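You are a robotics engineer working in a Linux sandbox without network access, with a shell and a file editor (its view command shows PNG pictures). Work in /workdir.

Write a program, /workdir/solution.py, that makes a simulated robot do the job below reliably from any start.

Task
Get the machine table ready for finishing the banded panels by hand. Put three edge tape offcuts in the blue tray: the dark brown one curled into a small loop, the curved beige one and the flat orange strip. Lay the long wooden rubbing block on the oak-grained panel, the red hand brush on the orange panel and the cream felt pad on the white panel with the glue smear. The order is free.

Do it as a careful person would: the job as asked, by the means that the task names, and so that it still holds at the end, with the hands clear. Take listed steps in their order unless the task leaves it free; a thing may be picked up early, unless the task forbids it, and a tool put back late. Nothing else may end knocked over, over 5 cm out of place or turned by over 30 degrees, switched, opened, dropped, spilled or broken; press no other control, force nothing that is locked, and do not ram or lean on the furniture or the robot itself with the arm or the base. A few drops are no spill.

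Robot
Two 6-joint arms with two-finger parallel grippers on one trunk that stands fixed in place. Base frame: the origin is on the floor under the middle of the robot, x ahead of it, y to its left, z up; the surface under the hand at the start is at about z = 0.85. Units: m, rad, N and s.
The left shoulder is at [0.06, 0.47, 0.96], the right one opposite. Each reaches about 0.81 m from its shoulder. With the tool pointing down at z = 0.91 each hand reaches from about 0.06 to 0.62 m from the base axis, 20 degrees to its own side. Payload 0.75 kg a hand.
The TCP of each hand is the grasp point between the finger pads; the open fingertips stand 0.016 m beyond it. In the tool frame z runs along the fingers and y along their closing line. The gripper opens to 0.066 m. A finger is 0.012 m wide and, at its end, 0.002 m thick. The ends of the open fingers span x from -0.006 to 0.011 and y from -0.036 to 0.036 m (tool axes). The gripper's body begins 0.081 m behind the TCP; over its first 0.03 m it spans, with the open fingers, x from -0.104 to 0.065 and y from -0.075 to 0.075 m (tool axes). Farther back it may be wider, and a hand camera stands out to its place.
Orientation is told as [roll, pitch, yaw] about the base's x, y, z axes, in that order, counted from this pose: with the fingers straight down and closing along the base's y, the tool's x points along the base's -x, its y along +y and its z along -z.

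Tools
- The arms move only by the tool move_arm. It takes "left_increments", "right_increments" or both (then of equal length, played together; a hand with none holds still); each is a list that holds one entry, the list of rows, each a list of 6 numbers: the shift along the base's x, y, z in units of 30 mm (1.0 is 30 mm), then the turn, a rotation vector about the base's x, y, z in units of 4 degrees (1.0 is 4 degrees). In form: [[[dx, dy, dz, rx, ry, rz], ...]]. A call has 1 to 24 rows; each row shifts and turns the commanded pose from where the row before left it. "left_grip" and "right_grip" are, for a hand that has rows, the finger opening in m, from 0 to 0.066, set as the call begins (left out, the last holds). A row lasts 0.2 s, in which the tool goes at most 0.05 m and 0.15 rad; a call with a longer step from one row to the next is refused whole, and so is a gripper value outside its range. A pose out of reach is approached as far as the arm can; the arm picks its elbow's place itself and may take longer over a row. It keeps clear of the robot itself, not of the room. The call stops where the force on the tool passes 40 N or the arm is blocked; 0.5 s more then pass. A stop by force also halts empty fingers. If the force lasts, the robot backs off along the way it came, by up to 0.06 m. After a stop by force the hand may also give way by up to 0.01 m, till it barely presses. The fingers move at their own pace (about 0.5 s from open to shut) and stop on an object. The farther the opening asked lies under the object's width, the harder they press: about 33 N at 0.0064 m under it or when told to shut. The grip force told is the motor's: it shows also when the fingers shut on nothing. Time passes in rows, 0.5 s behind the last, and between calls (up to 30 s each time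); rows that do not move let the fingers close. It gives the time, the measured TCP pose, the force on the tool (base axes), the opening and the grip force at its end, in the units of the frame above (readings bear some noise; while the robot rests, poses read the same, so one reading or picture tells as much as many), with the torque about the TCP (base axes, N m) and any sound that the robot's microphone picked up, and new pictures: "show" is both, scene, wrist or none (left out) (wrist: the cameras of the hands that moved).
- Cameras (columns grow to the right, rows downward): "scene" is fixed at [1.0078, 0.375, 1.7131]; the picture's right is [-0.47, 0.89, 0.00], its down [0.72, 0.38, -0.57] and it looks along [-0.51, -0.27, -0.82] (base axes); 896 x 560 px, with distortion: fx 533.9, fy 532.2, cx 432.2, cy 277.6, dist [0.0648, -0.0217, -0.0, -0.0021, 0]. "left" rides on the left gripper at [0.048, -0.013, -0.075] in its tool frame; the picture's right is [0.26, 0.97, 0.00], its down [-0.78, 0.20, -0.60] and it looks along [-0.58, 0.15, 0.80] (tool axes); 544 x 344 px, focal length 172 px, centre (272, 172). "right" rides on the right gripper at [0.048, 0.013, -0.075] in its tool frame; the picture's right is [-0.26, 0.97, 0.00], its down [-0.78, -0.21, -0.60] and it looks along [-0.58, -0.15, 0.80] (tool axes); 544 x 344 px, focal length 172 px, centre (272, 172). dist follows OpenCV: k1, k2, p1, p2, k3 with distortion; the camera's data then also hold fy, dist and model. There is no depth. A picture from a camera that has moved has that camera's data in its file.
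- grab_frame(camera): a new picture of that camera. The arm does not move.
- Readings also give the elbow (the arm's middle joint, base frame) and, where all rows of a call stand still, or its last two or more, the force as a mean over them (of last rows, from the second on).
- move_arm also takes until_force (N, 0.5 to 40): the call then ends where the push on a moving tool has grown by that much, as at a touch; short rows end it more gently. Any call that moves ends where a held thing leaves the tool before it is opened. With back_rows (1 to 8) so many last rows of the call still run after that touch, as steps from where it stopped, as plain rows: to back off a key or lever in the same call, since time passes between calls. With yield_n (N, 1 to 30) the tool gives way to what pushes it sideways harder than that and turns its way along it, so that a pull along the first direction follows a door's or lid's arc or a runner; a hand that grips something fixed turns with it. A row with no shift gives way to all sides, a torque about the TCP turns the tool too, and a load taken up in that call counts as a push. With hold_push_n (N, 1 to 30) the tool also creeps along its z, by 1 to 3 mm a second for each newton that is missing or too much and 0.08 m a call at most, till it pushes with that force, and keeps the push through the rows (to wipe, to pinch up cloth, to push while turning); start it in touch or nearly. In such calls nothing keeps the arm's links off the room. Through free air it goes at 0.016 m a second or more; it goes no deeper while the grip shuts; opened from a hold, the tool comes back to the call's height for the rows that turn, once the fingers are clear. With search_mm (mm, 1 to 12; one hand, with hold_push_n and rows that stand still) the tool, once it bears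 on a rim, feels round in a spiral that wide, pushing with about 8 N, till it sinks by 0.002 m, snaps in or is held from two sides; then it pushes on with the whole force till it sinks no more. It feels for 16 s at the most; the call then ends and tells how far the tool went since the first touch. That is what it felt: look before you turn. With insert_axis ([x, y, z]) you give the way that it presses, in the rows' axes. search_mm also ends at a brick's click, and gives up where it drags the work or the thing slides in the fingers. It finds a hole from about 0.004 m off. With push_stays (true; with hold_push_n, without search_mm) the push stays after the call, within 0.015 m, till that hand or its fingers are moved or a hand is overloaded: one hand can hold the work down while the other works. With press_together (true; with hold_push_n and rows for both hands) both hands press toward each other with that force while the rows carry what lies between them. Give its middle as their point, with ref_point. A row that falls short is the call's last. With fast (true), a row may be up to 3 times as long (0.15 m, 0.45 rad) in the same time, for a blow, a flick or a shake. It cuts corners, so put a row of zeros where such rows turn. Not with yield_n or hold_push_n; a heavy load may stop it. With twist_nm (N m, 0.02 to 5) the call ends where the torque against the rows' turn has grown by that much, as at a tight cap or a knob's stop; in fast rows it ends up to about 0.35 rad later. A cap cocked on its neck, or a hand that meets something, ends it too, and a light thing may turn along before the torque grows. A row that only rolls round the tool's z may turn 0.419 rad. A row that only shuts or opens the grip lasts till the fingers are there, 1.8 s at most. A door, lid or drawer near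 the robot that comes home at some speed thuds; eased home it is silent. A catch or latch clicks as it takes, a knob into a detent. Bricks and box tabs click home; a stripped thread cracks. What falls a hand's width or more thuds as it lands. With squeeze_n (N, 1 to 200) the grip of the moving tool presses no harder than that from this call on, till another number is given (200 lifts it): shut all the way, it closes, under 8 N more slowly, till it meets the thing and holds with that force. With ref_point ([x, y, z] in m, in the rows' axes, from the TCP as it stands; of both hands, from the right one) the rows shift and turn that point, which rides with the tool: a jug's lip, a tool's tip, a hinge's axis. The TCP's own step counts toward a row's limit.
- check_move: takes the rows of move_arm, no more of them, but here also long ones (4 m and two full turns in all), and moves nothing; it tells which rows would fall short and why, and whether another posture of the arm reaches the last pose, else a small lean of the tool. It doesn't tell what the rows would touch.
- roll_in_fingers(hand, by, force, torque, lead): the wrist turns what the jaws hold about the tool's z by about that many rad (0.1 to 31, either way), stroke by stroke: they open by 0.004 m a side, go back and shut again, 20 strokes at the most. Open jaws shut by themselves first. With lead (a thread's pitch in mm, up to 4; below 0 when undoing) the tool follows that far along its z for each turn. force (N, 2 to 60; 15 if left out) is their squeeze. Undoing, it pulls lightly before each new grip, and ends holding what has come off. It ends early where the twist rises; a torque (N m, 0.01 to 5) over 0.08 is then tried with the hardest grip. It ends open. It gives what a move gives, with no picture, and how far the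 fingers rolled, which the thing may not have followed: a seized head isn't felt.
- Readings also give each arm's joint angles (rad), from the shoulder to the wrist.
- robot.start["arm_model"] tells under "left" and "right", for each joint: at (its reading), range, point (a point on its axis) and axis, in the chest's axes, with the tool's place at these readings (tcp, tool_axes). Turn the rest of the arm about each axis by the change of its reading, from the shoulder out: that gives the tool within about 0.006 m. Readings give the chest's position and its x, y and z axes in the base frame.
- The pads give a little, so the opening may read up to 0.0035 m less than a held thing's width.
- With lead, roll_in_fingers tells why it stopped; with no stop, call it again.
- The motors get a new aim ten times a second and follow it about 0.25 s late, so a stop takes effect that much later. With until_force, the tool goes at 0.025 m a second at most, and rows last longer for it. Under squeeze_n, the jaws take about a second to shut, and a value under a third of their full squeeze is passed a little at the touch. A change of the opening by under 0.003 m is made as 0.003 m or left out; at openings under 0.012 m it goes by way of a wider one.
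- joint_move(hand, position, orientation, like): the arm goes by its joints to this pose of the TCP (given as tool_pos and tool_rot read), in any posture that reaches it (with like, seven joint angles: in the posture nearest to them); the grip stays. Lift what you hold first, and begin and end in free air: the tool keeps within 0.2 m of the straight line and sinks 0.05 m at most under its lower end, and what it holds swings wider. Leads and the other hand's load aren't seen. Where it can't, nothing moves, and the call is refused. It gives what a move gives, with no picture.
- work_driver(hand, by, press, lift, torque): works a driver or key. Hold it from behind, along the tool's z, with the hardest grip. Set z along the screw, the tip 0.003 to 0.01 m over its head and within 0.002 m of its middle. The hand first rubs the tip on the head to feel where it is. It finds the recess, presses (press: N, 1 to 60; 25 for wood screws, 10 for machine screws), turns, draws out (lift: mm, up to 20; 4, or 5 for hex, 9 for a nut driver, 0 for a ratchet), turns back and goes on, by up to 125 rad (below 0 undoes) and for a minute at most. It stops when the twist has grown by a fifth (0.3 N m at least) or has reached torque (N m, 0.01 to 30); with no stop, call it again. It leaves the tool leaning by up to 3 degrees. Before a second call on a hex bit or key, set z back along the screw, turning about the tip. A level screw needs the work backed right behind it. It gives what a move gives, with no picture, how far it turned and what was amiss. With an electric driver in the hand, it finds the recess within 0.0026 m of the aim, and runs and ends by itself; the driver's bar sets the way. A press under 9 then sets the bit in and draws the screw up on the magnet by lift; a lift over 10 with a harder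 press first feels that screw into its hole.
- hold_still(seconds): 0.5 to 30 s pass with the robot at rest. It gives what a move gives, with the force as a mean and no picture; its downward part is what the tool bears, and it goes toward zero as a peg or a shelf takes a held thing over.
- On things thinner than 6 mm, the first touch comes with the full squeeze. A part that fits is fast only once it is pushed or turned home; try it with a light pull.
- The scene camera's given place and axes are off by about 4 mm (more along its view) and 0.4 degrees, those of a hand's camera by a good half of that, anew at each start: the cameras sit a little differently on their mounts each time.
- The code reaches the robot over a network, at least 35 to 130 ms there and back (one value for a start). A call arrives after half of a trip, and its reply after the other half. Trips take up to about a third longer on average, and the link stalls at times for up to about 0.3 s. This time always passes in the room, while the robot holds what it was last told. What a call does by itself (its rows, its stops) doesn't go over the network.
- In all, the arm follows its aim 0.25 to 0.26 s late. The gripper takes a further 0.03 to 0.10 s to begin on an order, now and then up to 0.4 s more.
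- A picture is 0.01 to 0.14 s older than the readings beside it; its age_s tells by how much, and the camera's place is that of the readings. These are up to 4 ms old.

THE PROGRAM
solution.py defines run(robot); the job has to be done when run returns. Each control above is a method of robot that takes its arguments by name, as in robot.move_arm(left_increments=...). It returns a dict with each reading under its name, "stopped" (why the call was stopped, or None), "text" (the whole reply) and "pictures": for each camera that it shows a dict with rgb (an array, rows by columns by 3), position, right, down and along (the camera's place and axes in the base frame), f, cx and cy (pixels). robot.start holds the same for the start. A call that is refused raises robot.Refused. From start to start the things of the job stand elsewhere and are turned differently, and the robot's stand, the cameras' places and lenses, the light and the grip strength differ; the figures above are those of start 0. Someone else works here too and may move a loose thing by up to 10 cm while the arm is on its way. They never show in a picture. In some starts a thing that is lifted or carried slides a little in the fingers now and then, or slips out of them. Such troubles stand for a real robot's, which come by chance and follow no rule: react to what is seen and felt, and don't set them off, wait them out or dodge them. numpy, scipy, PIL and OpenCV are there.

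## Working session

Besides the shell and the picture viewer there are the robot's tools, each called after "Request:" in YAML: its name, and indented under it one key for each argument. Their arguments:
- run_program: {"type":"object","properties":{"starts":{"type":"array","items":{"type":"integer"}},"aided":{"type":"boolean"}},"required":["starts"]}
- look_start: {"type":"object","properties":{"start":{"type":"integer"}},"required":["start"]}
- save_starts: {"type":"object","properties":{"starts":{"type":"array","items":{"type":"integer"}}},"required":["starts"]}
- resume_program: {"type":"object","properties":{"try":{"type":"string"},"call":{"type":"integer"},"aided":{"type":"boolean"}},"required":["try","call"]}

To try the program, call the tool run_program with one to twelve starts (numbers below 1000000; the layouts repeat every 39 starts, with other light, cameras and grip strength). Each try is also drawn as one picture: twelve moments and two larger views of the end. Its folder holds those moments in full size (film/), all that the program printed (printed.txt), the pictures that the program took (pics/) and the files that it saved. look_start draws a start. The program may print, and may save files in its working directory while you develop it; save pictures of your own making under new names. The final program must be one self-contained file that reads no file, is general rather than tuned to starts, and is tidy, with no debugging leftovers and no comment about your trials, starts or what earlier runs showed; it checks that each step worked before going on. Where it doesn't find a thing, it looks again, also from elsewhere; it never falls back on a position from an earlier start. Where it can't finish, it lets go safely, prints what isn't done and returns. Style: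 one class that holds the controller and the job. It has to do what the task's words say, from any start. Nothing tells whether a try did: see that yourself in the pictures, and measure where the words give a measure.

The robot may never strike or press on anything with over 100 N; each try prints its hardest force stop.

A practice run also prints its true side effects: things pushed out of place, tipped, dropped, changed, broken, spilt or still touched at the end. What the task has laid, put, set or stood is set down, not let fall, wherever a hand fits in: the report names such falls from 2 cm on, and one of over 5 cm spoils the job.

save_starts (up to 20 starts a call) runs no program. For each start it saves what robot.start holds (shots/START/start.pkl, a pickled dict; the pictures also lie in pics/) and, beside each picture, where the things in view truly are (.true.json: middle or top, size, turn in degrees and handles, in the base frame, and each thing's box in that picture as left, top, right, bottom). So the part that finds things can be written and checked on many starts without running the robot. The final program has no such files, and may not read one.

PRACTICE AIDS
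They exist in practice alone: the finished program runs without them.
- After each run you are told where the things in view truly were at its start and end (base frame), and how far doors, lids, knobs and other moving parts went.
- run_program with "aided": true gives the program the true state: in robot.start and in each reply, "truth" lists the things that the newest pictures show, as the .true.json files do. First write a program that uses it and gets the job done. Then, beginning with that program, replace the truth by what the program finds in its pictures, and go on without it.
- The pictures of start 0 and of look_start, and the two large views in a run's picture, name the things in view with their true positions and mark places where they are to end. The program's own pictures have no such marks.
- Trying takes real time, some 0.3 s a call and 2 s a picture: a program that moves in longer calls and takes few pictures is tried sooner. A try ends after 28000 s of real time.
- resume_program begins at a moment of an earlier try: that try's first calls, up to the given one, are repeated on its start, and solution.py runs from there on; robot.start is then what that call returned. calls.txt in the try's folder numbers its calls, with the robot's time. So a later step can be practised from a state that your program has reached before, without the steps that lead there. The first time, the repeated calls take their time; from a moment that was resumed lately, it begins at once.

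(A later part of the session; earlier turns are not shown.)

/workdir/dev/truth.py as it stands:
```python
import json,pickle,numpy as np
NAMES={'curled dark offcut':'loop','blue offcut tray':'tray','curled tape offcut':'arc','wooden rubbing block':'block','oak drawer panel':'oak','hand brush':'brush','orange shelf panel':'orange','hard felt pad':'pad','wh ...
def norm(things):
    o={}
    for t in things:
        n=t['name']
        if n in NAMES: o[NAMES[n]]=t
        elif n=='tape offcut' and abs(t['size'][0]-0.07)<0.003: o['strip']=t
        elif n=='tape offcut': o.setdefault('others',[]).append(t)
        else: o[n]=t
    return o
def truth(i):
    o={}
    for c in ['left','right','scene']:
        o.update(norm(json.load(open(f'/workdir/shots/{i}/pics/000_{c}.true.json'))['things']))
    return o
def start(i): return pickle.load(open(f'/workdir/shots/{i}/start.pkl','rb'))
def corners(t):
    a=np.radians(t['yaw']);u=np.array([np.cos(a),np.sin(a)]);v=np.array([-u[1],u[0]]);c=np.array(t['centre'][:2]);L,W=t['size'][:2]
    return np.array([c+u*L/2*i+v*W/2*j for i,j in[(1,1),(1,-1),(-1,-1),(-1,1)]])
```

```bash
cd /workdir; cat src/p3.py src/p4.py
```

```text
# ---------------------------------------------------------------- the arms

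SHOULDERS = {'left': np.array([0.06, 0.47, 0.96]), 'right': np.array([0.06, -0.47, 0.96])}
UPPER_ARM, FOREARM, HAND = 0.3059, 0.2999, 0.1997
LONGEST_SPAN = 0.597  # shoulder to wrist; a straighter arm reads wild forces
STICTION = np.array([0.003, 0.014, 0.007, 0.0025, 0.004, 0.002])  # rad that each joint trails its aim
DOWN = np.diag([-1.0, 1.0, -1.0])
FINGERTIP = np.array([0.0033, 0.0, 0.016])


def joints_for(hand, frames):
    """Waist, shoulder, elbow, forearm roll, wrist bend and wrist roll, and the span from shoulder to wrist."""
    along, closing = frames[..., :3, 2], frames[..., :3, 1]
    x, y, z = np.moveaxis(frames[..., :3, 3] - HAND * along - SHOULDERS[hand], -1, 0)
    waist, radius = np.arctan2(y, x), np.hypot(x, y)
    span = np.hypot(radius, z)
    usable = np.clip(span, 0.05, LONGEST_SPAN)
    lean = np.arctan2(radius, z) - np.arccos((UPPER_ARM ** 2 + usable ** 2 - FOREARM ** 2) / (2 * UPPER_ARM * usable))
    bend = np.arccos((usable ** 2 - UPPER_ARM ** 2 - FOREARM ** 2) / (2 * UPPER_ARM * FOREARM))
    level = np.sin(lean + bend)
    forearm = np.stack([level * np.cos(waist), level * np.sin(waist), np.cos(lean + bend)], axis=-1)
    elbow_axis = np.stack([-np.sin(waist), np.cos(waist), 0 * waist], axis=-1)
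    wrist_axis = unit(np.cross(forearm, along))

    def angle(start, end, axis):
        return np.arctan2(np.sum(np.cross(start, end) * axis, axis=-1), np.sum(start * end, axis=-1))

    return np.stack([waist, lean, bend, angle(elbow_axis, wrist_axis, forearm), angle(forearm, along, wrist_axis),
                     angle(wrist_axis, closing, along)], axis=-1), span


def frame_for(hand, joints):
    frame = pose(position=SHOULDERS[hand])
    for angle, axis, length in zip(joints, (2, 1, 1, 2, 1, 2), (0, UPPER_ARM, FOREARM, 0, HAND, 0)):
        frame = frame @ pose(turn(angle * np.eye(3)[axis])) @ pose(position=length * UP)
    return frame


def posture_cost(hand, frames):
    """How awkward the tool poses, and those a little above them, are for the arm; infinite if out of reach."""
    joints, span = joints_for(hand, raised(frames, 0.04))
    elbow, forearm, wrist, roll = np.moveaxis(joints, -1, 0)[2:]
    limits = np.array([ramp(span, 0.52, 0.592), ramp(elbow, 2.3, 2.6), ramp(abs(forearm), 0.3, 1.5),
                       ramp(wrist, 2.0, 2.13), ramp(wrist, 0.5, 0.25), ramp(abs(roll), 2.3, 2.9)])
    return np.where(limits.max(axis=0) < 1, 1.5 * (np.sum(limits ** 2, axis=0) + limits[0] ** 2), np.inf)


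def tool_pose(x, y, z, yaw, tilt=0.0):
    """The tool with its fingertips at that point, closing across yaw and leaning toward it by tilt."""
    return flat(x, y, yaw, z + 0.008) @ pose(turn([0, -tilt, 0]) @ DOWN) @ pose(position=0.008 * UP - FINGERTIP)


def finger_points(opening):
    """Points on both fingers, in the tool's axes."""
    tip, root = FINGERS[1].solids[0][:4], FINGERS[1].solids[1][4:]
    tip, root = (np.vstack([ring, (ring + np.roll(ring, 1, axis=0))[1::2] / 2]) for ring in (tip, root))
    points = np.vstack([tip + share * (root - tip) for share in np.linspace(0, 1, 7)]) + (0, opening / 2, 0)
    return np.vstack([points, points * (1, -1, 1)])


PALM_POINTS = np.vstack([combinations(np.linspace(-0.104, 0.065, 8), np.linspace(-0.075, 0.075, 7), [-0.081]),
                         combinations([-0.021, 0.032], [-0.06, -0.03, 0, 0.03, 0.06], [-0.06]),
                         combinations([-0.1, 0, 0.1], [-0.075, 0, 0.075], [-0.13]),
                         combinations([-0.05, 0.05], [-0.05, 0.05], [-HAND])])


def hand_points(opening):
    return np.vstack([finger_points(opening), PALM_POINTS])


# ---------------------------------------------------------------- free space

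CELL = 0.003
GRID = combinations(np.arange(0.05, 0.95, CELL), np.arange(-0.75, 0.75, CELL)).reshape(300, 500, 2)


def cells(points):
    index = np.round((points[..., :2] - GRID[0, 0]) / CELL).astype(int)
    return np.clip(index[..., 0], 0, GRID.shape[0] - 1), np.clip(index[..., 1], 0, GRID.shape[1] - 1)


def height_map(things, clutter):
    heights = clutter.copy()
    for thing in things:
        for solid in thing.shape.solids:
            corners = apply(thing.pose, solid)
            mask = np.zeros(heights.shape, np.uint8)
            cv2.fillConvexPoly(mask, cv2.convexHull(np.int32(cells(corners)[::-1]).T.copy()), 1)
            heights = np.maximum(heights, mask * np.float32(corners[:, 2].max()))
    return heights


def distance_field(heights, floor):
    """A function that tells how far points are from whatever rises above the floor."""
    levels = np.arange(floor + 0.004, TABLE + 0.25, CELL)
    field = [np.full(heights.shape, 1.0, np.float32)]
    for level in levels:
        beside = cv2.distanceTransform(np.uint8(heights < level), cv2.DIST_L2, 5) * CELL - CELL / 2
        field.append(np.minimum(beside, field[-1] + CELL))
    field = np.array(field[1:])
    return lambda points: field[(np.clip((points[..., 2] - levels[0]) / CELL, 0, len(levels) - 1).astype(int),) + cells(points)]


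def crowding(distances, wanted):
    """The cost of the least of each row of distances being under the wanted one."""
    least = distances.min(axis=-1)
    return 3 * ramp(least, wanted, 0) ** 2 + 10 * np.mean(distances <= 0, axis=-1) ** 0.3


def clutter_heights(views, things, edge):
    """How high dark or gaudy things that are no part of the job may stand, as far as no view rules it out."""
    columns = at_height(GRID[::4, ::4], TABLE)
    points = columns + np.arange(0.0, 0.18, 0.01)[:, None, None, None] * UP
    filled, seen = np.ones(points.shape[:-1], bool), np.zeros(columns.shape[:-1], bool)
    for view in views:
        red, yellow, light = np.moveaxis(view.tint, -1, 0)
        odd = (light - 3 * np.maximum(red, 0) < -0.65) | (np.hypot(red, yellow) > 0.3)
        odd = np.uint8(odd & (cv2.dilate(silhouettes(view, things), np.ones((9, 9))) == 0))
        odd = cv2.morphologyEx(cv2.morphologyEx(odd, cv2.MORPH_OPEN, np.ones((3, 3))), cv2.MORPH_CLOSE, np.ones((25, 25)))
        pixels = project(view, points)
        shown = sample(view.clear, pixels) > 0.99
        filled &= ~shown | (sample(odd, pixels) > 0)
        seen |= shown[0]
    filled[1:] = np.logical_and.accumulate(filled[1:], axis=0)
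    tops = 0.01 * filled[1:].sum(axis=0) * (filled[0] & seen & (apply(np.linalg.inv(edge), columns)[..., 0] > 0.03))
    tops = cv2.morphologyEx(np.float32(tops), cv2.MORPH_OPEN, np.ones((2, 2)))
    return TABLE + cv2.resize(cv2.dilate(tops, np.ones((3, 3))), GRID.shape[1::-1], interpolation=cv2.INTER_NEAREST)


def find_edge(view, guess, reach, length, spin):
    """The pose of the table's near edge, sought round a guess, and how clearly it shows.

    Its x points onto the table and its y runs along the edge.
    """
    red, yellow, light = np.moveaxis(view.tint, -1, 0)
    bare = ramp(np.hypot(red, yellow), 0.06, 0.03) * ramp(light, -0.7, -0.2)
    xs, ys = np.arange(-reach, reach, 0.001), np.linspace(-length, length, 141)
    best = (-np.inf, guess)
    for yaw in np.arange(-spin, spin + 0.001, DEG / 4):
        pixels = project(view, apply(guess @ flat(0, 0, yaw), at_height(combinations(xs, ys), 0)))
        like, shown = (sample(image, pixels).reshape(len(xs), len(ys)) for image in (bare, view.clear))
        shown = (shown[8:] > 0.99) & (shown[:-8] > 0.99)
        rises = sum(like[4 + k:len(xs) - 4 + k] - like[4 - k:len(xs) - 4 - k] for k in range(1, 5)) / 4
        profile = (rises * shown).sum(axis=1) / np.maximum(shown.sum(axis=1), 40) * (1 + 2 * xs[4:-4])
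        if profile.max() > best[0]:
            best = (profile.max(), guess @ flat(0, 0, yaw) @ flat(xs[4 + profile.argmax()], 0, 0))
    return best[1], best[0]


# ---------------------------------------------------------------- choosing grips and places

OVERHANG = 0.022  # how far the flat strip is slid out over the table's edge


def grasps(thing, holds, tips, distance):
    """Ways to take the thing, cheapest first; a way's grasp is the tool's pose in the thing's axes."""
    form = thing.shape
    rows = [(hold, flip, tilt) for hold in holds for flip in (0, np.pi) for tilt in np.arange(-25, 51, 5) * DEG]
    local = np.array([tool_pose(x, y, tips, yaw + flip, tilt) for (x, y, yaw, _), flip, tilt in rows])
    costs = np.array([hold[3] + 1.5 * tilt ** 2 for hold, _, tilt in rows])
    palms = apply(local, PALM_POINTS)
    outside = (np.einsum('gnk,pfk->gnpf', palms, form.planes[..., :3]) + form.planes[..., 3]).max(axis=3).min(axis=2)
    costs += crowding(np.minimum(outside, palms[..., 2]), 0.02)
    frames = thing.pose @ local
    costs += 0.3 * (1 + frames[:, 0, 0])  # the camera should face the table
    tight = np.array([crowding(distance(apply(frames, hand_points(opening))), 0.012) + 0.3 * k
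                      for k, opening in enumerate(form.openings)])
    costs += tight.min(axis=0)
    ways = [SimpleNamespace(cost=cost, hand=hand, grasp=grasp, opening=form.openings[k]) for hand in SHOULDERS
            for cost, grasp, k in zip(costs + posture_cost(hand, frames), local, tight.argmin(axis=0))]
    return sorted((way for way in ways if np.isfinite(way.cost)), key=lambda way: way.cost)


def spots_on(support, thing, heights, shared):
    """Poses for the thing on the support, with their costs; if shared, it should keep to one side."""
    half, floor = support.shape.size[:2] / 2, SUPPORTS[support.name]
    x, y, yaw = combinations(np.linspace(-0.7, 0.7, 19), np.linspace(-0.7, 0.7, 15), np.arange(0, 360, 7.5) * DEG).T
    local = flat(x * half[0], y * half[1], yaw, floor)
    points = apply(local, thing.shape.underside)
    margins = (half - abs(points[..., :2])).min(axis=2)
    margin = (half - abs(apply(local, thing.shape.foot)[..., :2])).min(axis=(1, 2))
    costs = (0.5 if support.name == 'tray' else 3.0) * (x ** 2 + y ** 2)
    costs += 3 * ramp(margin, 0.012, -0.015) ** 2 + 3 * ramp(margins.min(axis=1), 0.005, -0.12)
    if shared:
        costs += 40 * (np.minimum(points[..., 1].max(axis=1), -points[..., 1].min(axis=1)) + 0.03)
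    inside = margin > (0.004 if support.name == 'tray' else -0.015)
    frames, distance = support.pose @ local[inside], distance_field(heights, TABLE + floor)
    costs = costs[inside] + crowding(distance(apply(frames, thing.shape.underside)), 0.007)
    return SimpleNamespace(base=support, poses=frames, costs=costs, distance=distance)


def spots_on_table(edge, goal, thing, heights):
    """Free poses on the table from which to take the thing anew, best in front of its goal and pointing there."""
    x, y, yaw = combinations(np.arange(0.06, 0.3, 0.02), np.arange(-0.3, 0.4, 0.02), np.arange(0, 360, 15) * DEG).T
    local, distance = flat(x, y, yaw), distance_field(heights, TABLE)
    points, frames = apply(local, thing.shape.underside), edge.pose @ local
    costs = 12 + 15 * np.hypot(x - 0.1, frames[:, 1, 3] - goal.pose[1, 3]) + 5 * (points[..., 0].min(axis=1) < 0.01)
    costs += 2 * crowding(distance(apply(edge.pose, points)), 0.02)
    costs += 3 * (1 - frames[:, :3, 0] @ unit(goal.pose[:3, 3] - SHOULDERS['left' if goal.pose[1, 3] > 0 else 'right']))
    return SimpleNamespace(base=edge, poses=frames, costs=costs, distance=distance)


def spot_costs(hand, tools, opening, spots, start):
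    """The cost of each spot, given the tool's pose there and where it comes from."""
    turning = abs(joints_for(hand, tools)[0][:, 5] - joints_for(hand, start)[0][5])
    costs = spots.costs + posture_cost(hand, tools) + 0.15 * turning + 0.2 * (1 + tools[:, 0, 0])
    costs += np.linalg.norm(tools[:, :2, 3] - start[:2, 3], axis=1)
    order = np.argsort(costs)
    costs[order[300:]] = np.inf
    costs[order[:300]] += crowding(spots.distance(apply(tools[order[:300]], hand_points(opening))), 0.01)
    return costs


def plan_carry(thing, ways, choices):
    """The cheapest of the ways to take the thing, counting the best spot among the choices that it allows."""
    best = SimpleNamespace(cost=np.inf)
    for spots in choices:
        for way in ways:
            if way.cost + spots.costs.min() < best.cost:
                cost = way.cost + spot_costs(way.hand, spots.poses @ way.grasp, thing.shape.openings[-1], spots,
                                             thing.pose @ way.grasp).min()
                if cost < best.cost:
                    best = SimpleNamespace(cost=cost, way=way)
    return best


def plan_laying(held, tool, choices):
    """The best spot for a held thing: its base, and the thing's pose in the base's axes, pitched if need be."""
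    best = SimpleNamespace(cost=np.inf)
    form, grasp = held.thing.shape, np.linalg.inv(held.grip)
    for spots in choices:
        for pitch in np.array([0, 4, -4, 8, -8, 15, -15, 25, -25, 40, -40, 60, -60]) * DEG:
            pitched = pose(turn(pitch * grasp[:3, 1]))
            lowest = apply(pitched, np.vstack(form.solids))[:, 2].min()
            pitched = raised(pitched, -min(lowest, apply(pitched @ grasp, FINGERTIP[None])[0, 2]))
            cost = 200 * apply(pitched, form.foot)[:, 2].max() + 5 * crowding(apply(pitched @ grasp, PALM_POINTS)[:, 2], 0.012)
            if cost + spots.costs.min() < best.cost:
                costs = cost + spot_costs(held.hand, spots.poses @ pitched @ grasp, form.openings[-1], spots, tool)
                if costs.min() < best.cost:
                    local = np.linalg.inv(spots.base.pose) @ spots.poses[costs.argmin()] @ pitched
                    best = SimpleNamespace(cost=costs.min(), base=spots.base, local=local)
    return best


def plan_slide(strip, edge, heights):
    """A way to take the strip by its trailing half, and the poses to slide it through till it overhangs the edge."""
    distance = distance_field(heights, TABLE)
    best = SimpleNamespace(cost=np.inf)
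    exits = np.arange(-0.4, 0.4, 0.015)
    for way in grasps(strip, holds_along([-0.016, 0.016], cost=0), 0.0, distance)[:40]:
        if way.cost > best.cost:
            break
        ends = edge.pose @ flat(0.035 - OVERHANG, exits, 0 if way.grasp[0, 3] > 0 else np.pi)
        points = np.vstack([strip.shape.underside, apply(way.grasp, hand_points(0.03)[::2])])
        spin = between(strip.pose, ends[0])[5]
        rolls = joints_for(way.hand, ends @ way.grasp)[0][:, 5] - joints_for(way.hand, strip.pose @ way.grasp)[0][5]
        costs = way.cost + posture_cost(way.hand, ends @ way.grasp) + 0.5 * abs(spin) + 9 * (abs(rolls + spin) > np.pi)
        costs += 3 * np.linalg.norm(ends[:, :2, 3] - strip.pose[:2, 3], axis=1)
        costs += crowding(distance(apply(ends, points)), 0.04)
        for k in np.argsort(costs)[:8]:
            for share, aside in combinations([0.25, 0.5, 0.75], [0, -0.03, 0.03, -0.07, 0.07]):
                x, y = strip.pose[:2, 3] + share * (ends[k, :2, 3] - strip.pose[:2, 3]) + (0, aside)
                via = flat(x, y, yaw_of(ends[k]), TABLE)
                path = np.array(line(strip.pose, via, 0.01, 0.15) + line(via, ends[k], 0.01))
                gaps = distance(apply(path, points))
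                cost = costs[k] + 5 * abs(aside) + 0.5 * crowding(gaps, 0.02).sum()
                if cost < best.cost:
                    best = SimpleNamespace(cost=cost, way=way, stops=[via, ends[k]])
    return best
```

```bash
cd /workdir; cat src/p2.py; cat src/debug.py
```

```text
# ---------------------------------------------------------------- pictures

def project(view, points):
    return to_pixels(view, (points - view.pose[:3, 3]) @ view.pose[:3, :3])


def to_pixels(view, local):
    depth = local[..., 2:]
    return np.where(depth > 0.01, local[..., :2] / np.maximum(depth, 0.01) * view.focal + view.centre, -1e4)


def sample(image, pixels, outside=0.0):
    """The image's values at pixels, an array of any shape that ends in 2."""
    listed = pixels.reshape(-1, 2)
    padded = np.zeros((len(listed) // 1024 + 1, 1024, 2), np.float32)
    padded.reshape(-1, 2)[:len(listed)] = listed
    values = cv2.remap(image, padded, None, cv2.INTER_LINEAR, borderValue=outside)
    return values.reshape(-1, *image.shape[2:])[:len(listed)].reshape(pixels.shape[:-1] + image.shape[2:])


def silhouettes(view, things):
    """A mask of the pixels that the things cover."""
    mask = np.zeros(view.clear.shape, np.uint8)
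    for thing in things:
        for solid in thing.shape.solids:
            local = apply(np.linalg.inv(view.pose) @ thing.pose, solid)
            if local[:, 2].max() > 0.011:
                local[:, 2] = np.maximum(local[:, 2], 0.011)
                cv2.fillConvexPoly(mask, cv2.convexHull(to_pixels(view, local).round().astype(np.int32)), 1)
    return mask


def camera_pose(picture):
    axes = np.array([picture[key] for key in ('right', 'down', 'along')]).T
    return pose(Rotation.from_matrix(axes).as_matrix(), picture['position'])


def make_view(picture, frame, things=(), table=None):
    """A pinhole view from that pose, with one map for each colour, judged against the table's colour."""
    rgb = np.asarray(picture['rgb'], np.float32)
    focal = np.array([picture['f'], picture.get('fy', picture['f'])])
    centre = np.array([picture['cx'], picture['cy']]) - 0.5
    clear = np.ones(rgb.shape[:2], np.float32)
    if picture.get('dist') is not None:
        lens = np.array([[focal[0], 0, centre[0]], [0, focal[1], centre[1]], [0, 0, 1]])
        rgb, clear = (cv2.undistort(image, lens, np.asarray(picture['dist'], float)) for image in (rgb, clear))
    view = SimpleNamespace(rgb=rgb, focal=focal, centre=centre, pose=frame,
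                           clear=cv2.erode(clear, np.ones((3, 3)), borderValue=0))
    logs = np.log(cv2.GaussianBlur(rgb, (0, 0), 0.7) + 6)
    tint = np.dstack([logs[..., 0] - logs[..., 1], logs[..., 1] - logs[..., 2], logs.mean(axis=2)])
    view.table = table_tint(view, tint, things, table)
    view.tint = tint - view.table
    view.colours = colour_maps(view.tint)
    view.colours['cream'] = np.maximum(view.colours['cream'], 0.7 * ramp(rgb.min(axis=2), 240, 250))  # burnt out
    panel = silhouettes(view, [thing for thing in things if thing.name == 'white panel']) > 0
    if panel.any():  # there, only what is yellower than the panel counts as cream
        yellow = view.tint[panel, 1]
        view.colours['cream'][panel] *= ramp(yellow - np.percentile(yellow, 35), 0.01, 0.03)
    return view


def table_tint(view, tint, things, earlier):
    """The table's red, yellow and light: it is the bluest of the wide, pale surfaces."""
    pixels = project(view, at_height(combinations(np.arange(0.24, 0.9, 0.005), np.arange(-0.4, 0.6, 0.005)), TABLE))
    tints = sample(tint, pixels)[sample(silhouettes(view, things), pixels) == 0]
    tints = tints[(abs(tints[:, :2]).max(axis=1) < 0.2) & (tints[:, 2] > 4.3)]
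    if len(tints) < 50:
        return np.float32([0.03, -0.04, 5.1]) if earlier is None else earlier
    return np.median(tints[abs(tints[:, 1] - np.percentile(tints[:, 1], 25)) < 0.025], axis=0)


def colour_maps(tint):
    red, yellow, light = tint[..., 0], tint[..., 1], tint[..., 2]
    hue, strength = np.arctan2(yellow, red) / DEG, np.hypot(red, yellow)

    def hued(low, high, weakest):
        return ramp(hue, low - 5, low + 5) * ramp(hue, high + 5, high - 5) * ramp(strength / weakest, 0.6, 1.4)

    blue = ramp(-red - 0.5 * yellow, 0.07, 0.17)
    pale = ramp(strength, 0.24, 0.17) * ramp(light, -1.5, -1.2) * ramp(yellow - abs(red), -0.01, 0.02)
    hairline = ramp(red - cv2.GaussianBlur(red, (0, 0), 3), 0.005, 0.015) * ramp(red, 0.012, 0.03)
    brown = np.maximum(ramp(red, 0.04, 0.09), hairline) * ramp(light, -0.2, -0.45) * ramp(yellow - red, 0.11, 0.06)
    return {
        'red': hued(-15, 18, 0.3),
        'orange': hued(24, 53, 0.22) * ramp(light, -1.4, -1.0),
        'warm': hued(24, 76, 0.2),
        'wood': hued(53, 76, 0.16),
        'beige': hued(42, 80, 0.08),
        'blue': blue,
        'brown': np.maximum(brown, 0.6 * ramp(light, -0.8, -1.2) * (1 - blue)) * ramp(strength, 0.45, 0.35),
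        'black': ramp(light, -0.45, -0.75) * ramp(strength, 0.2, 0.12),
        'cream': pale * ramp(yellow, 0.04, 0.07),
        'white': pale * ramp(yellow, 0.015, 0.04) * ramp(light, -0.25, 0.0),
    }


def edge_contrast(thing, inner, outer, tint_change):
    """How clearly a colour ends or changes its shade, which is all there is to see on a ground of like colour."""
    change = np.linalg.norm(tint_change * np.float32([2, 2, 0.4]), axis=-1)
    worth = 0.7 if thing.pose[2, 3] > TABLE + 0.003 else 0.45
    return np.maximum(inner - outer, worth * inner * ramp(change, 0.04, 0.1))


# ---------------------------------------------------------------- fitting shapes to pictures

def contour(view, thing, blockers=(), spacing=0.005):
    """Points on the thing's outline that the camera sees, with their outward normals."""
    eye = view.pose[:3, 3]
    forward = unit(unit(thing.pose[:3, 3] - eye) - 3 * UP)
    across = unit(np.cross(forward, [1.0, 0.0, 0.0]))
    axes = np.array([across, np.cross(forward, across), forward]).T
    starts, ends, middles = [], [], []
    for part in thing.shape.parts:
        corners = apply(thing.pose, part) - eye
        local = corners @ axes
        order = cv2.convexHull(np.float32(local[:, :2] / np.maximum(local[:, 2:], 0.005)), returnPoints=False)[:, 0]
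        starts.append(corners[order])
        ends.append(corners[np.roll(order, -1)])
        middles.append(np.tile(corners.mean(axis=0), (len(order), 1)))
    starts, ends, middles = np.vstack(starts), np.vstack(ends), np.vstack(middles)
    normals = unit(np.cross(starts, ends))
    depth = -np.sum(normals * middles, axis=1)
    counts = np.round(np.linalg.norm(ends - starts, axis=1) / spacing + 0.2).astype(int)
    edge = np.repeat(np.arange(len(counts)), counts)
    share = (np.arange(len(edge)) - (np.cumsum(counts) - counts)[edge] + 0.5) / counts[edge]
    points, outward = eye + starts[edge] + share[:, None] * (ends - starts)[edge], (normals * np.sign(depth)[:, None])[edge]
    outer = ~pierced(thing, eye, points + 0.0012 * outward, 10.0, slice(len(thing.shape.parts)))
    if thing.shape.colour == 'white':  # a lit side looks like the top, so the edge between them is unsure
        gaps = 7 * np.linalg.norm(points - eye, axis=1, keepdims=True) / view.focal[0]
        outer &= ~pierced(thing, eye, points + gaps * outward, 10.0)
    shown = outer.copy()
    if blockers:
        shown &= sample(view.clear, project(view, points)) > 0.99
        for blocker in blockers:
            if blocker.name != thing.name and shown.any():
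                shown[shown] = ~pierced(blocker, eye, points[shown], 0.97, margin=0.001)
    depth = abs(depth)[edge][shown]
    scale = view.focal[0] / np.linalg.norm(points[shown] - eye, axis=1)  # pixels per metre
    return SimpleNamespace(points=points[shown], outward=outward[shown], depth=depth, scale=scale,
                           grain=np.maximum(0.001 * scale, 1), weight=0.1 + ramp(depth * scale, 1, 2.5),
                           share=shown.sum() / max(outer.sum(), 1))


def flanks(rim, gap):
    """Points about gap inside and outside the contour."""
    return (rim.points - np.minimum(gap, rim.depth)[:, None] * rim.outward,
            rim.points + np.reshape(gap, (-1, 1)) * rim.outward)


def find_edges(view, thing, rim, span):
    """For each contour point: its pixel, its normal, how far along that the colour ends, and how clearly.

    Distances are counted in grains: a pixel or, from close by, a millimetre.
    """
    pixels = project(view, rim.points)
    along = unit(project(view, rim.points + 1e-4 * np.cross(rim.outward, unit(rim.points - view.pose[:3, 3]))) - pixels)
    normals = along[:, ::-1] * [1, -1]
    normals *= np.sign(np.sum(normals * (project(view, rim.points + 1e-4 * rim.outward) - pixels), axis=1))[:, None]
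    steps = np.arange(-span - 3, span + 3.1, 0.5)
    across = pixels[:, None] + steps[:, None] * (rim.grain[:, None] * normals)[:, None]
    like, tint, rgb, clear = (sample(image, across) for image in
                              (view.colours[thing.shape.colour], view.tint, view.rgb, view.clear))
    at = np.arange(6, len(steps) - 6)
    contrast = edge_contrast(thing, np.max([like[:, at - k] for k in (2, 3, 4)], axis=0),
                             (like[:, at + 2] + like[:, at + 4]) / 2,
                             np.mean([tint[:, at - k] - tint[:, at + k] for k in (2, 4, 6)], axis=0))
    contrast *= np.minimum(clear[:, at - 5], clear[:, at + 5]) > 0.99
    slope = np.linalg.norm(rgb[:, at + 1] - rgb[:, at - 1], axis=2)
    merit = contrast * np.sqrt(np.minimum(slope, 40) + 2) * np.exp(-0.5 * (steps[at] / span) ** 2)
    rows, best = np.arange(len(pixels))[:, None], merit.argmax(axis=1)[:, None]
    near = np.clip(best + np.arange(-3, 4), 0, len(at) - 1)
    weight = np.maximum(slope[rows, near] - 0.6 * slope[rows, near].max(axis=1, keepdims=True), 1e-6)
    shift = (weight * steps[at][near]).sum(axis=1) / weight.sum(axis=1)
    return pixels, normals / rim.grain[:, None], shift, contrast[rows, best][:, 0]


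def refine(view, things, blockers, camera_play=(0.0, 0.0), spans=(10, 6, 4, 3, 3)):
    """Move the camera and the things, each within its play, until the contours lie on the colour edges."""
    bodies = [view] + things
    first = [item.pose for item in bodies]
    plays = [np.diag(np.repeat(camera_play, 3))] + [thing.play for thing in things]
    moves = np.zeros(6 * len(bodies))
    for span in spans:
        rows, shifts, weights = [np.zeros((0, len(moves)))], [[]], [[]]
        for k, thing in enumerate(things, 1):
            rim = contour(view, thing, things + blockers)
            thing.share, thing.extent, thing.match = rim.share, np.minimum(rim.scale / 1600, 1).sum(), 0.0
            if len(rim.points) < 4:
                continue
            pixels, normals, shift, contrast = find_edges(view, thing, rim, span)
            thing.match = np.average(ramp(contrast, 0.15, 0.7) * ramp(abs(shift), 2.5, 1.0), weights=rim.weight)
            pull = np.stack([np.sum((project(view, rim.points + 1e-5 * axis) - pixels) * normals, axis=1)
                             for axis in np.eye(3)], axis=1) / 1e-5
            row = np.zeros((len(pull), len(moves)))
            row[:, :6] = -np.c_[pull, np.cross(rim.points - view.pose[:3, 3], pull)] @ plays[0]
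            row[:, 6 * k:6 * k + 6] = np.c_[pull, np.cross(rim.points - thing.pose[:3, 3], pull)] @ plays[k]
            rows.append(row)
            shifts.append(shift)
            weights.append(ramp(contrast, 0.2, 0.7) * np.minimum(rim.scale / 1600, 1))
        rows, shifts, weights = np.vstack(rows), np.concatenate(shifts), np.concatenate(weights)
        step = np.zeros(len(moves))
        for tolerance in (span, span / 2, span / 3, span / 4):
            weighed = rows.T * weights / (1 + ((shifts - rows @ step) / tolerance) ** 2) ** 2
            step = np.linalg.solve(weighed @ rows + np.eye(len(moves)), weighed @ shifts - moves)
        moves += step
        for k, item in enumerate(bodies):
            item.pose = nudged(first[k], plays[k] @ moves[6 * k:6 * k + 6])


def aim_camera(view, things, limit):
    """Turn the camera, by no more than limit, to where the things' contours fit its picture best."""
    angles = np.arange(-limit, limit + DEG / 2, DEG)
    spins = combinations(angles, angles, [-2 * DEG, 0, 2 * DEG])
    turns = Rotation.from_rotvec(spins).as_matrix()
    score = -20 * np.linalg.norm(spins, axis=1)
    for thing in things:
        rim = contour(view, thing, things, 0.01)
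        if len(rim.points) >= 4:
            like = cv2.GaussianBlur(view.colours[thing.shape.colour], (0, 0), 2.5)
            inner, outer = (sample(like, to_pixels(view, (points - view.pose[:3, 3]) @ view.pose[:3, :3] @ turns), np.nan)
                            for points in flanks(rim, 5 / rim.scale))
            score += np.nan_to_num(inner - outer) @ rim.scale / view.focal[0]
    view.pose = view.pose @ pose(turns[score.argmax()])


def locate_camera(view, things, camera_play, limit):
    """Fit camera and things to the picture. A wide search only counts where it does clearly better than a close one."""
    best = None
    for spans in ((6, 4, 3, 3), (14, 10, 6, 4, 3, 3)):
        trial = [copy(item) for item in [view] + things]
        if best and limit:
            aim_camera(trial[0], things, limit)
        refine(trial[0], trial[1:], [], camera_play, spans)
        evidence = sum(thing.extent * ramp(thing.match, 0.45, 0.9) for thing in trial[1:])
        if evidence < 5:
            trial[0].pose = view.pose
        if not best or evidence > 1.05 * best[0] + 4:
            best = (evidence, trial)
        if all(thing.match > 0.8 or thing.extent < 4 for thing in trial[1:]):
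            break
    for item, fitted in zip([view] + things, best[1]):
        vars(item).update(vars(fitted))


def candidates(view, form, like, floor, near):
    """The few level poses at the floor's height where the shape's contour fits the edges of that map best."""
    step, tile, pad = np.clip(form.size[1] / 9, 0.003, 0.01), 40, 60
    xs, ys = (np.arange(low - pad * step, high + (pad + tile) * step, step) for low, high in ((0.2, 0.85), (-0.7, 0.7)))
    ground = sample(cv2.GaussianBlur(like, (0, 0), 0.7), project(view, at_height(combinations(xs, ys), floor)))
    windows = np.lib.stride_tricks.sliding_window_view(ground.reshape(len(xs), len(ys)), (tile, tile))
    eye, found = view.pose[:3, 3], []
    for i, j in combinations(*(np.arange(pad, len(axis) - pad - tile, tile) for axis in (xs, ys))):
        middle = np.array([xs[i + tile // 2], ys[j + tile // 2]])
        if windows[i - 10:i + 11:20, j - 10:j + 11:20].sum() < 10:
            continue
        if near is not None and abs(middle - near[:2, 3]).max() > 0.15 + tile * step / 2:
            continue
        for yaw in np.linspace(0, form.period, int(form.period * form.size[0] / 3.5 / step), endpoint=False):
            rim = contour(view, body('', form, flat(*middle, yaw, floor)), spacing=min(form.size[0] / 12, 0.02))
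            if len(rim.points) < 4:
                continue
            layers = []
            for points in flanks(rim, 1.2 * step):
                shadows = eye + (points - eye) * ((floor - eye[2]) / (points[:, 2:] - eye[2]))
                offsets = np.clip(np.round((shadows[:, :2] - middle) / step), -pad, pad).astype(int)
                layers.append(windows[i + offsets[:, 0], j + offsets[:, 1]])
            score = np.tensordot(rim.weight / rim.weight.sum(), layers[0] * (1 - layers[1]), 1)
            di, dj = np.unravel_index(score.argmax(), score.shape)
            found.append((score.max(), flat(xs[i + di], ys[j + dj], yaw, floor)))
    kept = []
    for score, frame in sorted(found, key=lambda entry: -entry[0])[:80]:
        if score > 0.15 and sum(np.linalg.norm(frame[:2, 3] - other[:2, 3]) < 0.04 for other in kept) < 2:
            kept.append(frame)
    return kept[:8]


def search(view, name, others, near=None, thorough=False):
    """The best fit of the named thing in the view, anywhere or near a pose; None if there is no fair one.

    A thorough search also tries the supports and the other ways in which the thing can lie.
    """
    supports = [other for other in others if thorough and name in GOALS and other.name in SUPPORTS]
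    fits = []
    for support in [None] + supports:
        claimed = silhouettes(view, [other for other in others if other is not support])
        unclaimed = view.clear * (1 - cv2.dilate(claimed, np.ones((3, 3))))
        floor, around = (TABLE + SUPPORTS[support.name], support.pose) if support else (TABLE, near)
        for form in SHAPES[name] if thorough else SHAPES[name][:1]:
            for frame in candidates(view, form, view.colours[form.colour] * unclaimed, floor, around):
                thing = body(name, form, frame)
                thing.play = level_play(0.02, 0.3)
                refine(view, [thing], others, spans=(6, 4, 3, 3))
                lies = name in SUPPORTS or floor_height(others, thing.pose[None, :3, 3]) == floor
                if lies and (near is None or np.linalg.norm(thing.pose[:2, 3] - near[:2, 3]) < 0.16):
                    fits.append(thing)
    return max((thing for thing in fits if merit_of(thing) > 0.62), key=merit_of, default=None)


def merit_of(thing):
    return thing.match * ramp(thing.share, 0.1, 0.7)




# ---------------------------------------------------------------- development logging (not in the final program)
import pickle, sys, time, copy as copy_
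sys.path.insert(0, '/workdir/dev')
import truth as _truth
from PIL import Image
_REN = dict(orange='orange panel', oak='oak panel', white='white panel', arc='curve')
_moves = []
_log = open('log.txt', 'w')
def _p(*a): print(*a, file=_log, flush=True)
def _f(v, k=1000, d=1): return '[' + ' '.join(f'{x * k:.{d}f}' for x in v) + ']'
def _e(e): return _f(e[:3]) + _f(e[3:], 1 / DEG)
def _draw(view, things, name):
    im = np.clip(view.rgb, 0, 255).astype(np.uint8).copy()
    for t in things:
        rim = contour(view, t, list(things), 0.004)
        for u in project(view, rim.points): cv2.circle(im, tuple(np.round(u * 8).astype(int)), 5, (0, 255, 0), -1, cv2.LINE_AA, 3)
    Image.fromarray(im).save(name, quality=88)

class Logged(Job):
    n = 0
    calls = 0
    def report(self, tag, view, truth=None, extra=()):
        o = ''
        T = {_REN.get(k, k): v for k, v in _truth.norm(truth).items()} if truth else {}
        for t in self.things.values():
            if t.share > .12:
                o += f' {t.name[:3]}:{t.match:.2f}/{t.share:.1f}'.replace('0.', '.')
                if t.name in T and t.name != 'curve':
                    d = np.hypot(*(np.array(T[t.name]['centre'][:2]) - (t.pose @ np.r_[0, 0, t.shape.size[2] / 2, 1])[:2])) * 1000
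                    if d > 8: o += f'<{d:.0f}>'
        _p(f'  #{self.n} c{self.calls} {tag}{o}')
        _draw(view, list(self.things.values()) + list(extra), f'fit{self.n:03d}.jpg'); self.n += 1
    def command(self, hand, rows, grip=None, **options):
        self.calls += (len(rows) + 23) // 24
        before = self.reading(hand)
        try: super().command(hand, rows, grip, **options)
        finally:
            F = self.reply[hand + '_contact_force']
            _moves.append(dict(c=self.calls, hand=hand, rows=np.array(rows), before=before, after=self.reading(hand), lead=self.lead[hand].copy(), F=F, goal=self.goal, error=self.error[hand].copy(),
                               options={k: v for k, v in options.items() if 'incr' not in k}, held=self.held and self.held.thing.name, w=self.width(hand), stopped=self.reply['stopped'], q=self.reply.get(hand + '_joint angles'), t=self.reply['clock']))
            self.goal = None
            if np.linalg.norm(F) > 30: _p('    force', F, 'c', self.calls, f'span {joints_for(hand, self.reading(hand))[1]:.3f}')
    goal = None
    def follow(self, hand, frames, **o):
        self.goal = nudged(frames[-1], -self.error[hand]); super().follow(hand, frames, **o)
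    def overview(self):
        self.calls += 1
        v = super().overview(); self.report(f'scene edge {self.edge.pose[0, 3]:.4f} {yaw_of(self.edge.pose) / DEG:.1f}', v); return v
    def hand_view(self, hand, **o):
        state = copy_.deepcopy({k: v for k, v in vars(self).items() if k not in ('robot', 'reply', 'clutter', 'things', 'held', 'view')})
        state['things'] = {n: ([s is t.shape for s in SHAPES[n]].index(True), t.pose) for n, t in self.things.items()}
        state['held'] = self.held and (self.held.hand, self.held.thing.name, self.held.grip)
        self.g0, self.e0 = self.held and self.held.grip, self.error[hand].copy()
        try: self.view = super().hand_view(hand, **o)
        finally:
            if self.reply.get('pictures'): pickle.dump((hand, state, self.reply), open(f'look{self.n:03d}.pkl', 'wb'))
        return self.view
    def watch_slide(self, hand, **o):
        try: super().watch_slide(hand, **o)
        finally:
            if self.held:
                self.tell(hand); _p(f'      overhang {35 - 1000 * (np.linalg.inv(self.edge.pose) @ self.held.thing.pose)[0, 3]:.1f}')
    def look(self, hand, **o):
        v = super().look(hand, **o)
        if not o: self.tell(hand)
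        return v
    def tell(self, hand):
        tag = f'{hand[0]} t{self.reply["clock"]:.0f} z{self.tool(hand)[2, 3]:.3f} err{_e(self.error[hand])} d{np.linalg.norm((self.error[hand] - self.e0)[:3]) * 1000:.1f}'
        if self.held:
            e = between(np.linalg.inv(self.g0), np.linalg.inv(self.held.grip)); tag += (f' dgrip{_e(e)}' if abs(e).max() > 1e-6 else '') + f' w{self.width(hand)}'
        self.report(tag, self.view, self.reply.get('truth'))
        if self.held and self.reply.get('truth'):
            T = {_REN.get(k, k): v for k, v in _truth.norm(self.reply['truth']).items()}.get(self.held.thing.name)
            t = self.held.thing; z = apply(t.pose, np.vstack(t.shape.solids))[:, 2]
            if T: _p(f'      load true tilt {T["tilt"]} z {T["foot_top_z"]} | mine tilt {np.arccos(min(t.pose[2, 2], 1)) / DEG:.0f} z {z.min():.3f} {z.max():.3f}')
    def settle(self, hand, target, rounds=4, shift=0.002):
        c = self.calls; super().settle(hand, target, rounds, shift)
        if rounds > 2: _p(f'    settle x{self.calls - c} miss{_e(between(target, self.tool(hand)))} F{self.reply[hand + "_contact_force"]}')
    def find(self, name, view, least=0.0, near=None, thorough=False):
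        old = self.things[name].pose if name in self.things else None
        r = super().find(name, view, least, near, thorough)
        if old is not None or not r: _p('    find', name, 'near' if near is not None else '', 'thorough' if thorough else '', r, (_e(between(old, self.things[name].pose)) + f' {merit_of(self.things[name]):.2f}') if r else '')
        return r
    def plan(self, thing):
        p = super().plan(thing)
        if np.isfinite(p.cost):
            g = p.way.grasp; _p(f'PLAN {thing.name} c{self.calls} cost {p.cost:.1f} ({p.way.cost:.1f}) {p.way.hand} at {_f(g[:2, 3])} tilt {np.arctan2(-g[2, 0], -g[2, 2]) / DEG:.0f} open {p.way.opening}', [(_f(s[:2, 3]), round(yaw_of(s) / DEG)) for s in getattr(p, 'stops', [])] or '')
        else: _p('PLAN', thing.name, 'none')
        return p
    def lay(self):
        _p('LAY', self.held.thing.name, 'c', self.calls); super().lay()
    def close_on(self, thing, way, opening, **o):
        try: super().close_on(thing, way, opening, **o)
        finally: _p('    closed', self.width(way.hand), self.reply[way.hand + '_finger_force'])
    def recover(self):
        _p('RECOVER c', self.calls, self.reply['stopped'], getattr(self, 'last', '')); super().recover()
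    def work(self):
        try: super().work()
        except RuntimeError as e: self.last = str(e)[:80]; raise
    def survey(self):
        _p('SURVEY'); super().survey()
        Image.fromarray(np.uint8(np.clip((height_map(self.resting(), self.clutter) - TABLE) / .18, 0, 1) ** .6 * 255)).save(f'map{self.n:03d}.png')


def run(robot):
    t0, c0 = time.time(), time.process_time()
    try: Logged(robot).run()
    finally: pickle.dump(_moves, open('moves.pkl', 'wb')); _p('real time', round(time.time() - t0), 'cpu', round(time.process_time() - c0))
```

```bash
cd /workdir/dev; export OMP_NUM_THREADS=1 OPENBLAS_NUM_THREADS=1; cat m4.py; cat m3.py; cat u6.py; python m4.py 15 17; ls ../runs | tail -30
```

```text
from tj import *
import sys,glob
R=[]
for d in sum([glob.glob(f'/workdir/runs/{int(a):03d}_*') for a in sys.argv[1:]],[]):
    for m in pickle.load(open(d+'/moves.pkl','rb')):
        if m['goal'] is None: continue
        h=m['hand']; b,a,g=(joints_for(h,m[k])[1] for k in('before','after','goal'))
        R.append((b,a,g,bool(m['stopped']),np.linalg.norm(m['F']),m['held']=='brush',h=='left'))
R=np.array(R)
for lo in (.53,.55,.56,.57,.575,.58,.585,.59,.595,.6):
    hi=lo+(.02 if lo==.53 else .01 if lo<.57 or lo==.6 else .005); s=f'{lo:.3f}'
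    for nm,sel in (('out',(R[:,2]>R[:,0])),('in',(R[:,2]<=R[:,0]))):
        top=np.maximum(R[:,0],R[:,1]); k=sel&(top>=lo)&(top<hi); ok=k&(R[:,3]==0)
        s+=f'  {nm}: n {k.sum():3d} stops {int(R[k,3].sum()):2d} maxF {R[ok,4].max() if ok.any() else 0:.0f}'
    print(s)
from tj import *
import sys
np.set_printoptions(precision=1,suppress=True,linewidth=220)
for r in sys.argv[1:]:
    M=pickle.load(open(rundir(r)+'/moves.pkl','rb')); n=0; print(r)
    for m in M:
        if m['stopped'] and n<5:
            n+=1; h=m['hand']; q,s=joints_for(h,m['after']); g=joints_for(h,m['goal'])[1] if m['goal'] is not None else 0
            print('  c',m['c'],m['stopped'][11:17],f'of {len(m["rows"])} held {m["held"]} span {joints_for(h,m["before"])[1]:.3f}->{s:.3f} goal {g:.3f} z {m["before"][2,3]:.3f}->{m["after"][2,3]:.3f} sum',m['rows'].sum(0)[:3]*1000,'F',m['F'])
from tj import *
import sys,time
L=pickle.load(open('layouts.pkl','rb'))
def job_for(i):
    P,e,H=L[i]; j=Job(SimpleNamespace(start={})); j.things={n:body(n,SHAPES[n][0],p) for n,p in P.items()}; j.edge=body('edge',None,e); j.clutter=H
    return j
if __name__=='__main__':
  for i in (map(int,sys.argv[1:]) if sys.argv[1:] else range(39)):
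    j=job_for(i); b=j.things['brush']; o=j.things['orange panel']
    SHAPES['brush'][0].holds=holds_along([-0.003, 0.01, 0.025, 0.04, 0.055, 0.07, 0.085], 0.025)
    p=j.plan(b); s=f'{i:2d} brush {b.pose[:2,3].round(2)} {yaw_of(b.pose)/DEG:4.0f} panel {o.pose[:2,3].round(2)} {yaw_of(o.pose)/DEG:4.0f} d{np.linalg.norm(o.pose[:2,3]-SHOULDERS["left"][:2]):.2f}'
    if np.isfinite(p.cost):
        w=p.way; g=w.grasp; held=SimpleNamespace(hand=w.hand,thing=b,grip=np.linalg.inv(g))
        sp=plan_laying(held,b.pose@g,j.choices(b)); t=sp.base.pose@sp.local@g
        s+=f' {w.hand[0]} {w.cost:.1f}+{p.cost-w.cost:.1f} x{g[0,3]:.3f} t{np.arctan2(-g[2,0],-g[2,2])/DEG:.0f} {sp.base.name[:3]} {(sp.local[:2,3]*1000).round()} {yaw_of(sp.local)/DEG:.0f} span {joints_for(w.hand,raised(t,.04))[1]:.3f}'
    print(s,flush=True)
0.530  out: n 110 stops  0 maxF 27  in: n 133 stops  0 maxF 30
0.550  out: n  72 stops  0 maxF 30  in: n  85 stops  0 maxF 33
0.560  out: n  46 stops  0 maxF 32  in: n  53 stops  0 maxF 34
0.570  out: n  22 stops  0 maxF 31  in: n  26 stops  0 maxF 38
0.575  out: n  11 stops  0 maxF 32  in: n  16 stops  0 maxF 34
0.580  out: n  17 stops  0 maxF 33  in: n  21 stops  0 maxF 38
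0.585  out: n  10 stops  1 maxF 37  in: n  12 stops  0 maxF 36
0.590  out: n  26 stops  2 maxF 39  in: n  14 stops  7 maxF 37
0.595  out: n  75 stops  9 maxF 40  in: n  41 stops 30 maxF 37
0.600  out: n  33 stops  2 maxF 39  in: n  31 stops  7 maxF 23
004_start4
005_start0
006_start19
007_start19
008_start19
009_start19
009_start23
010_start23
011_start14
011_start36
011_start5
012_start0
013_start0
014_start1
014_start27
014_start5
015_start1
015_start27
015_start5
016_start5
017_start11
017_start13
017_start15
017_start16
017_start2
017_start26
017_start29
017_start30
017_start35
017_start9
```

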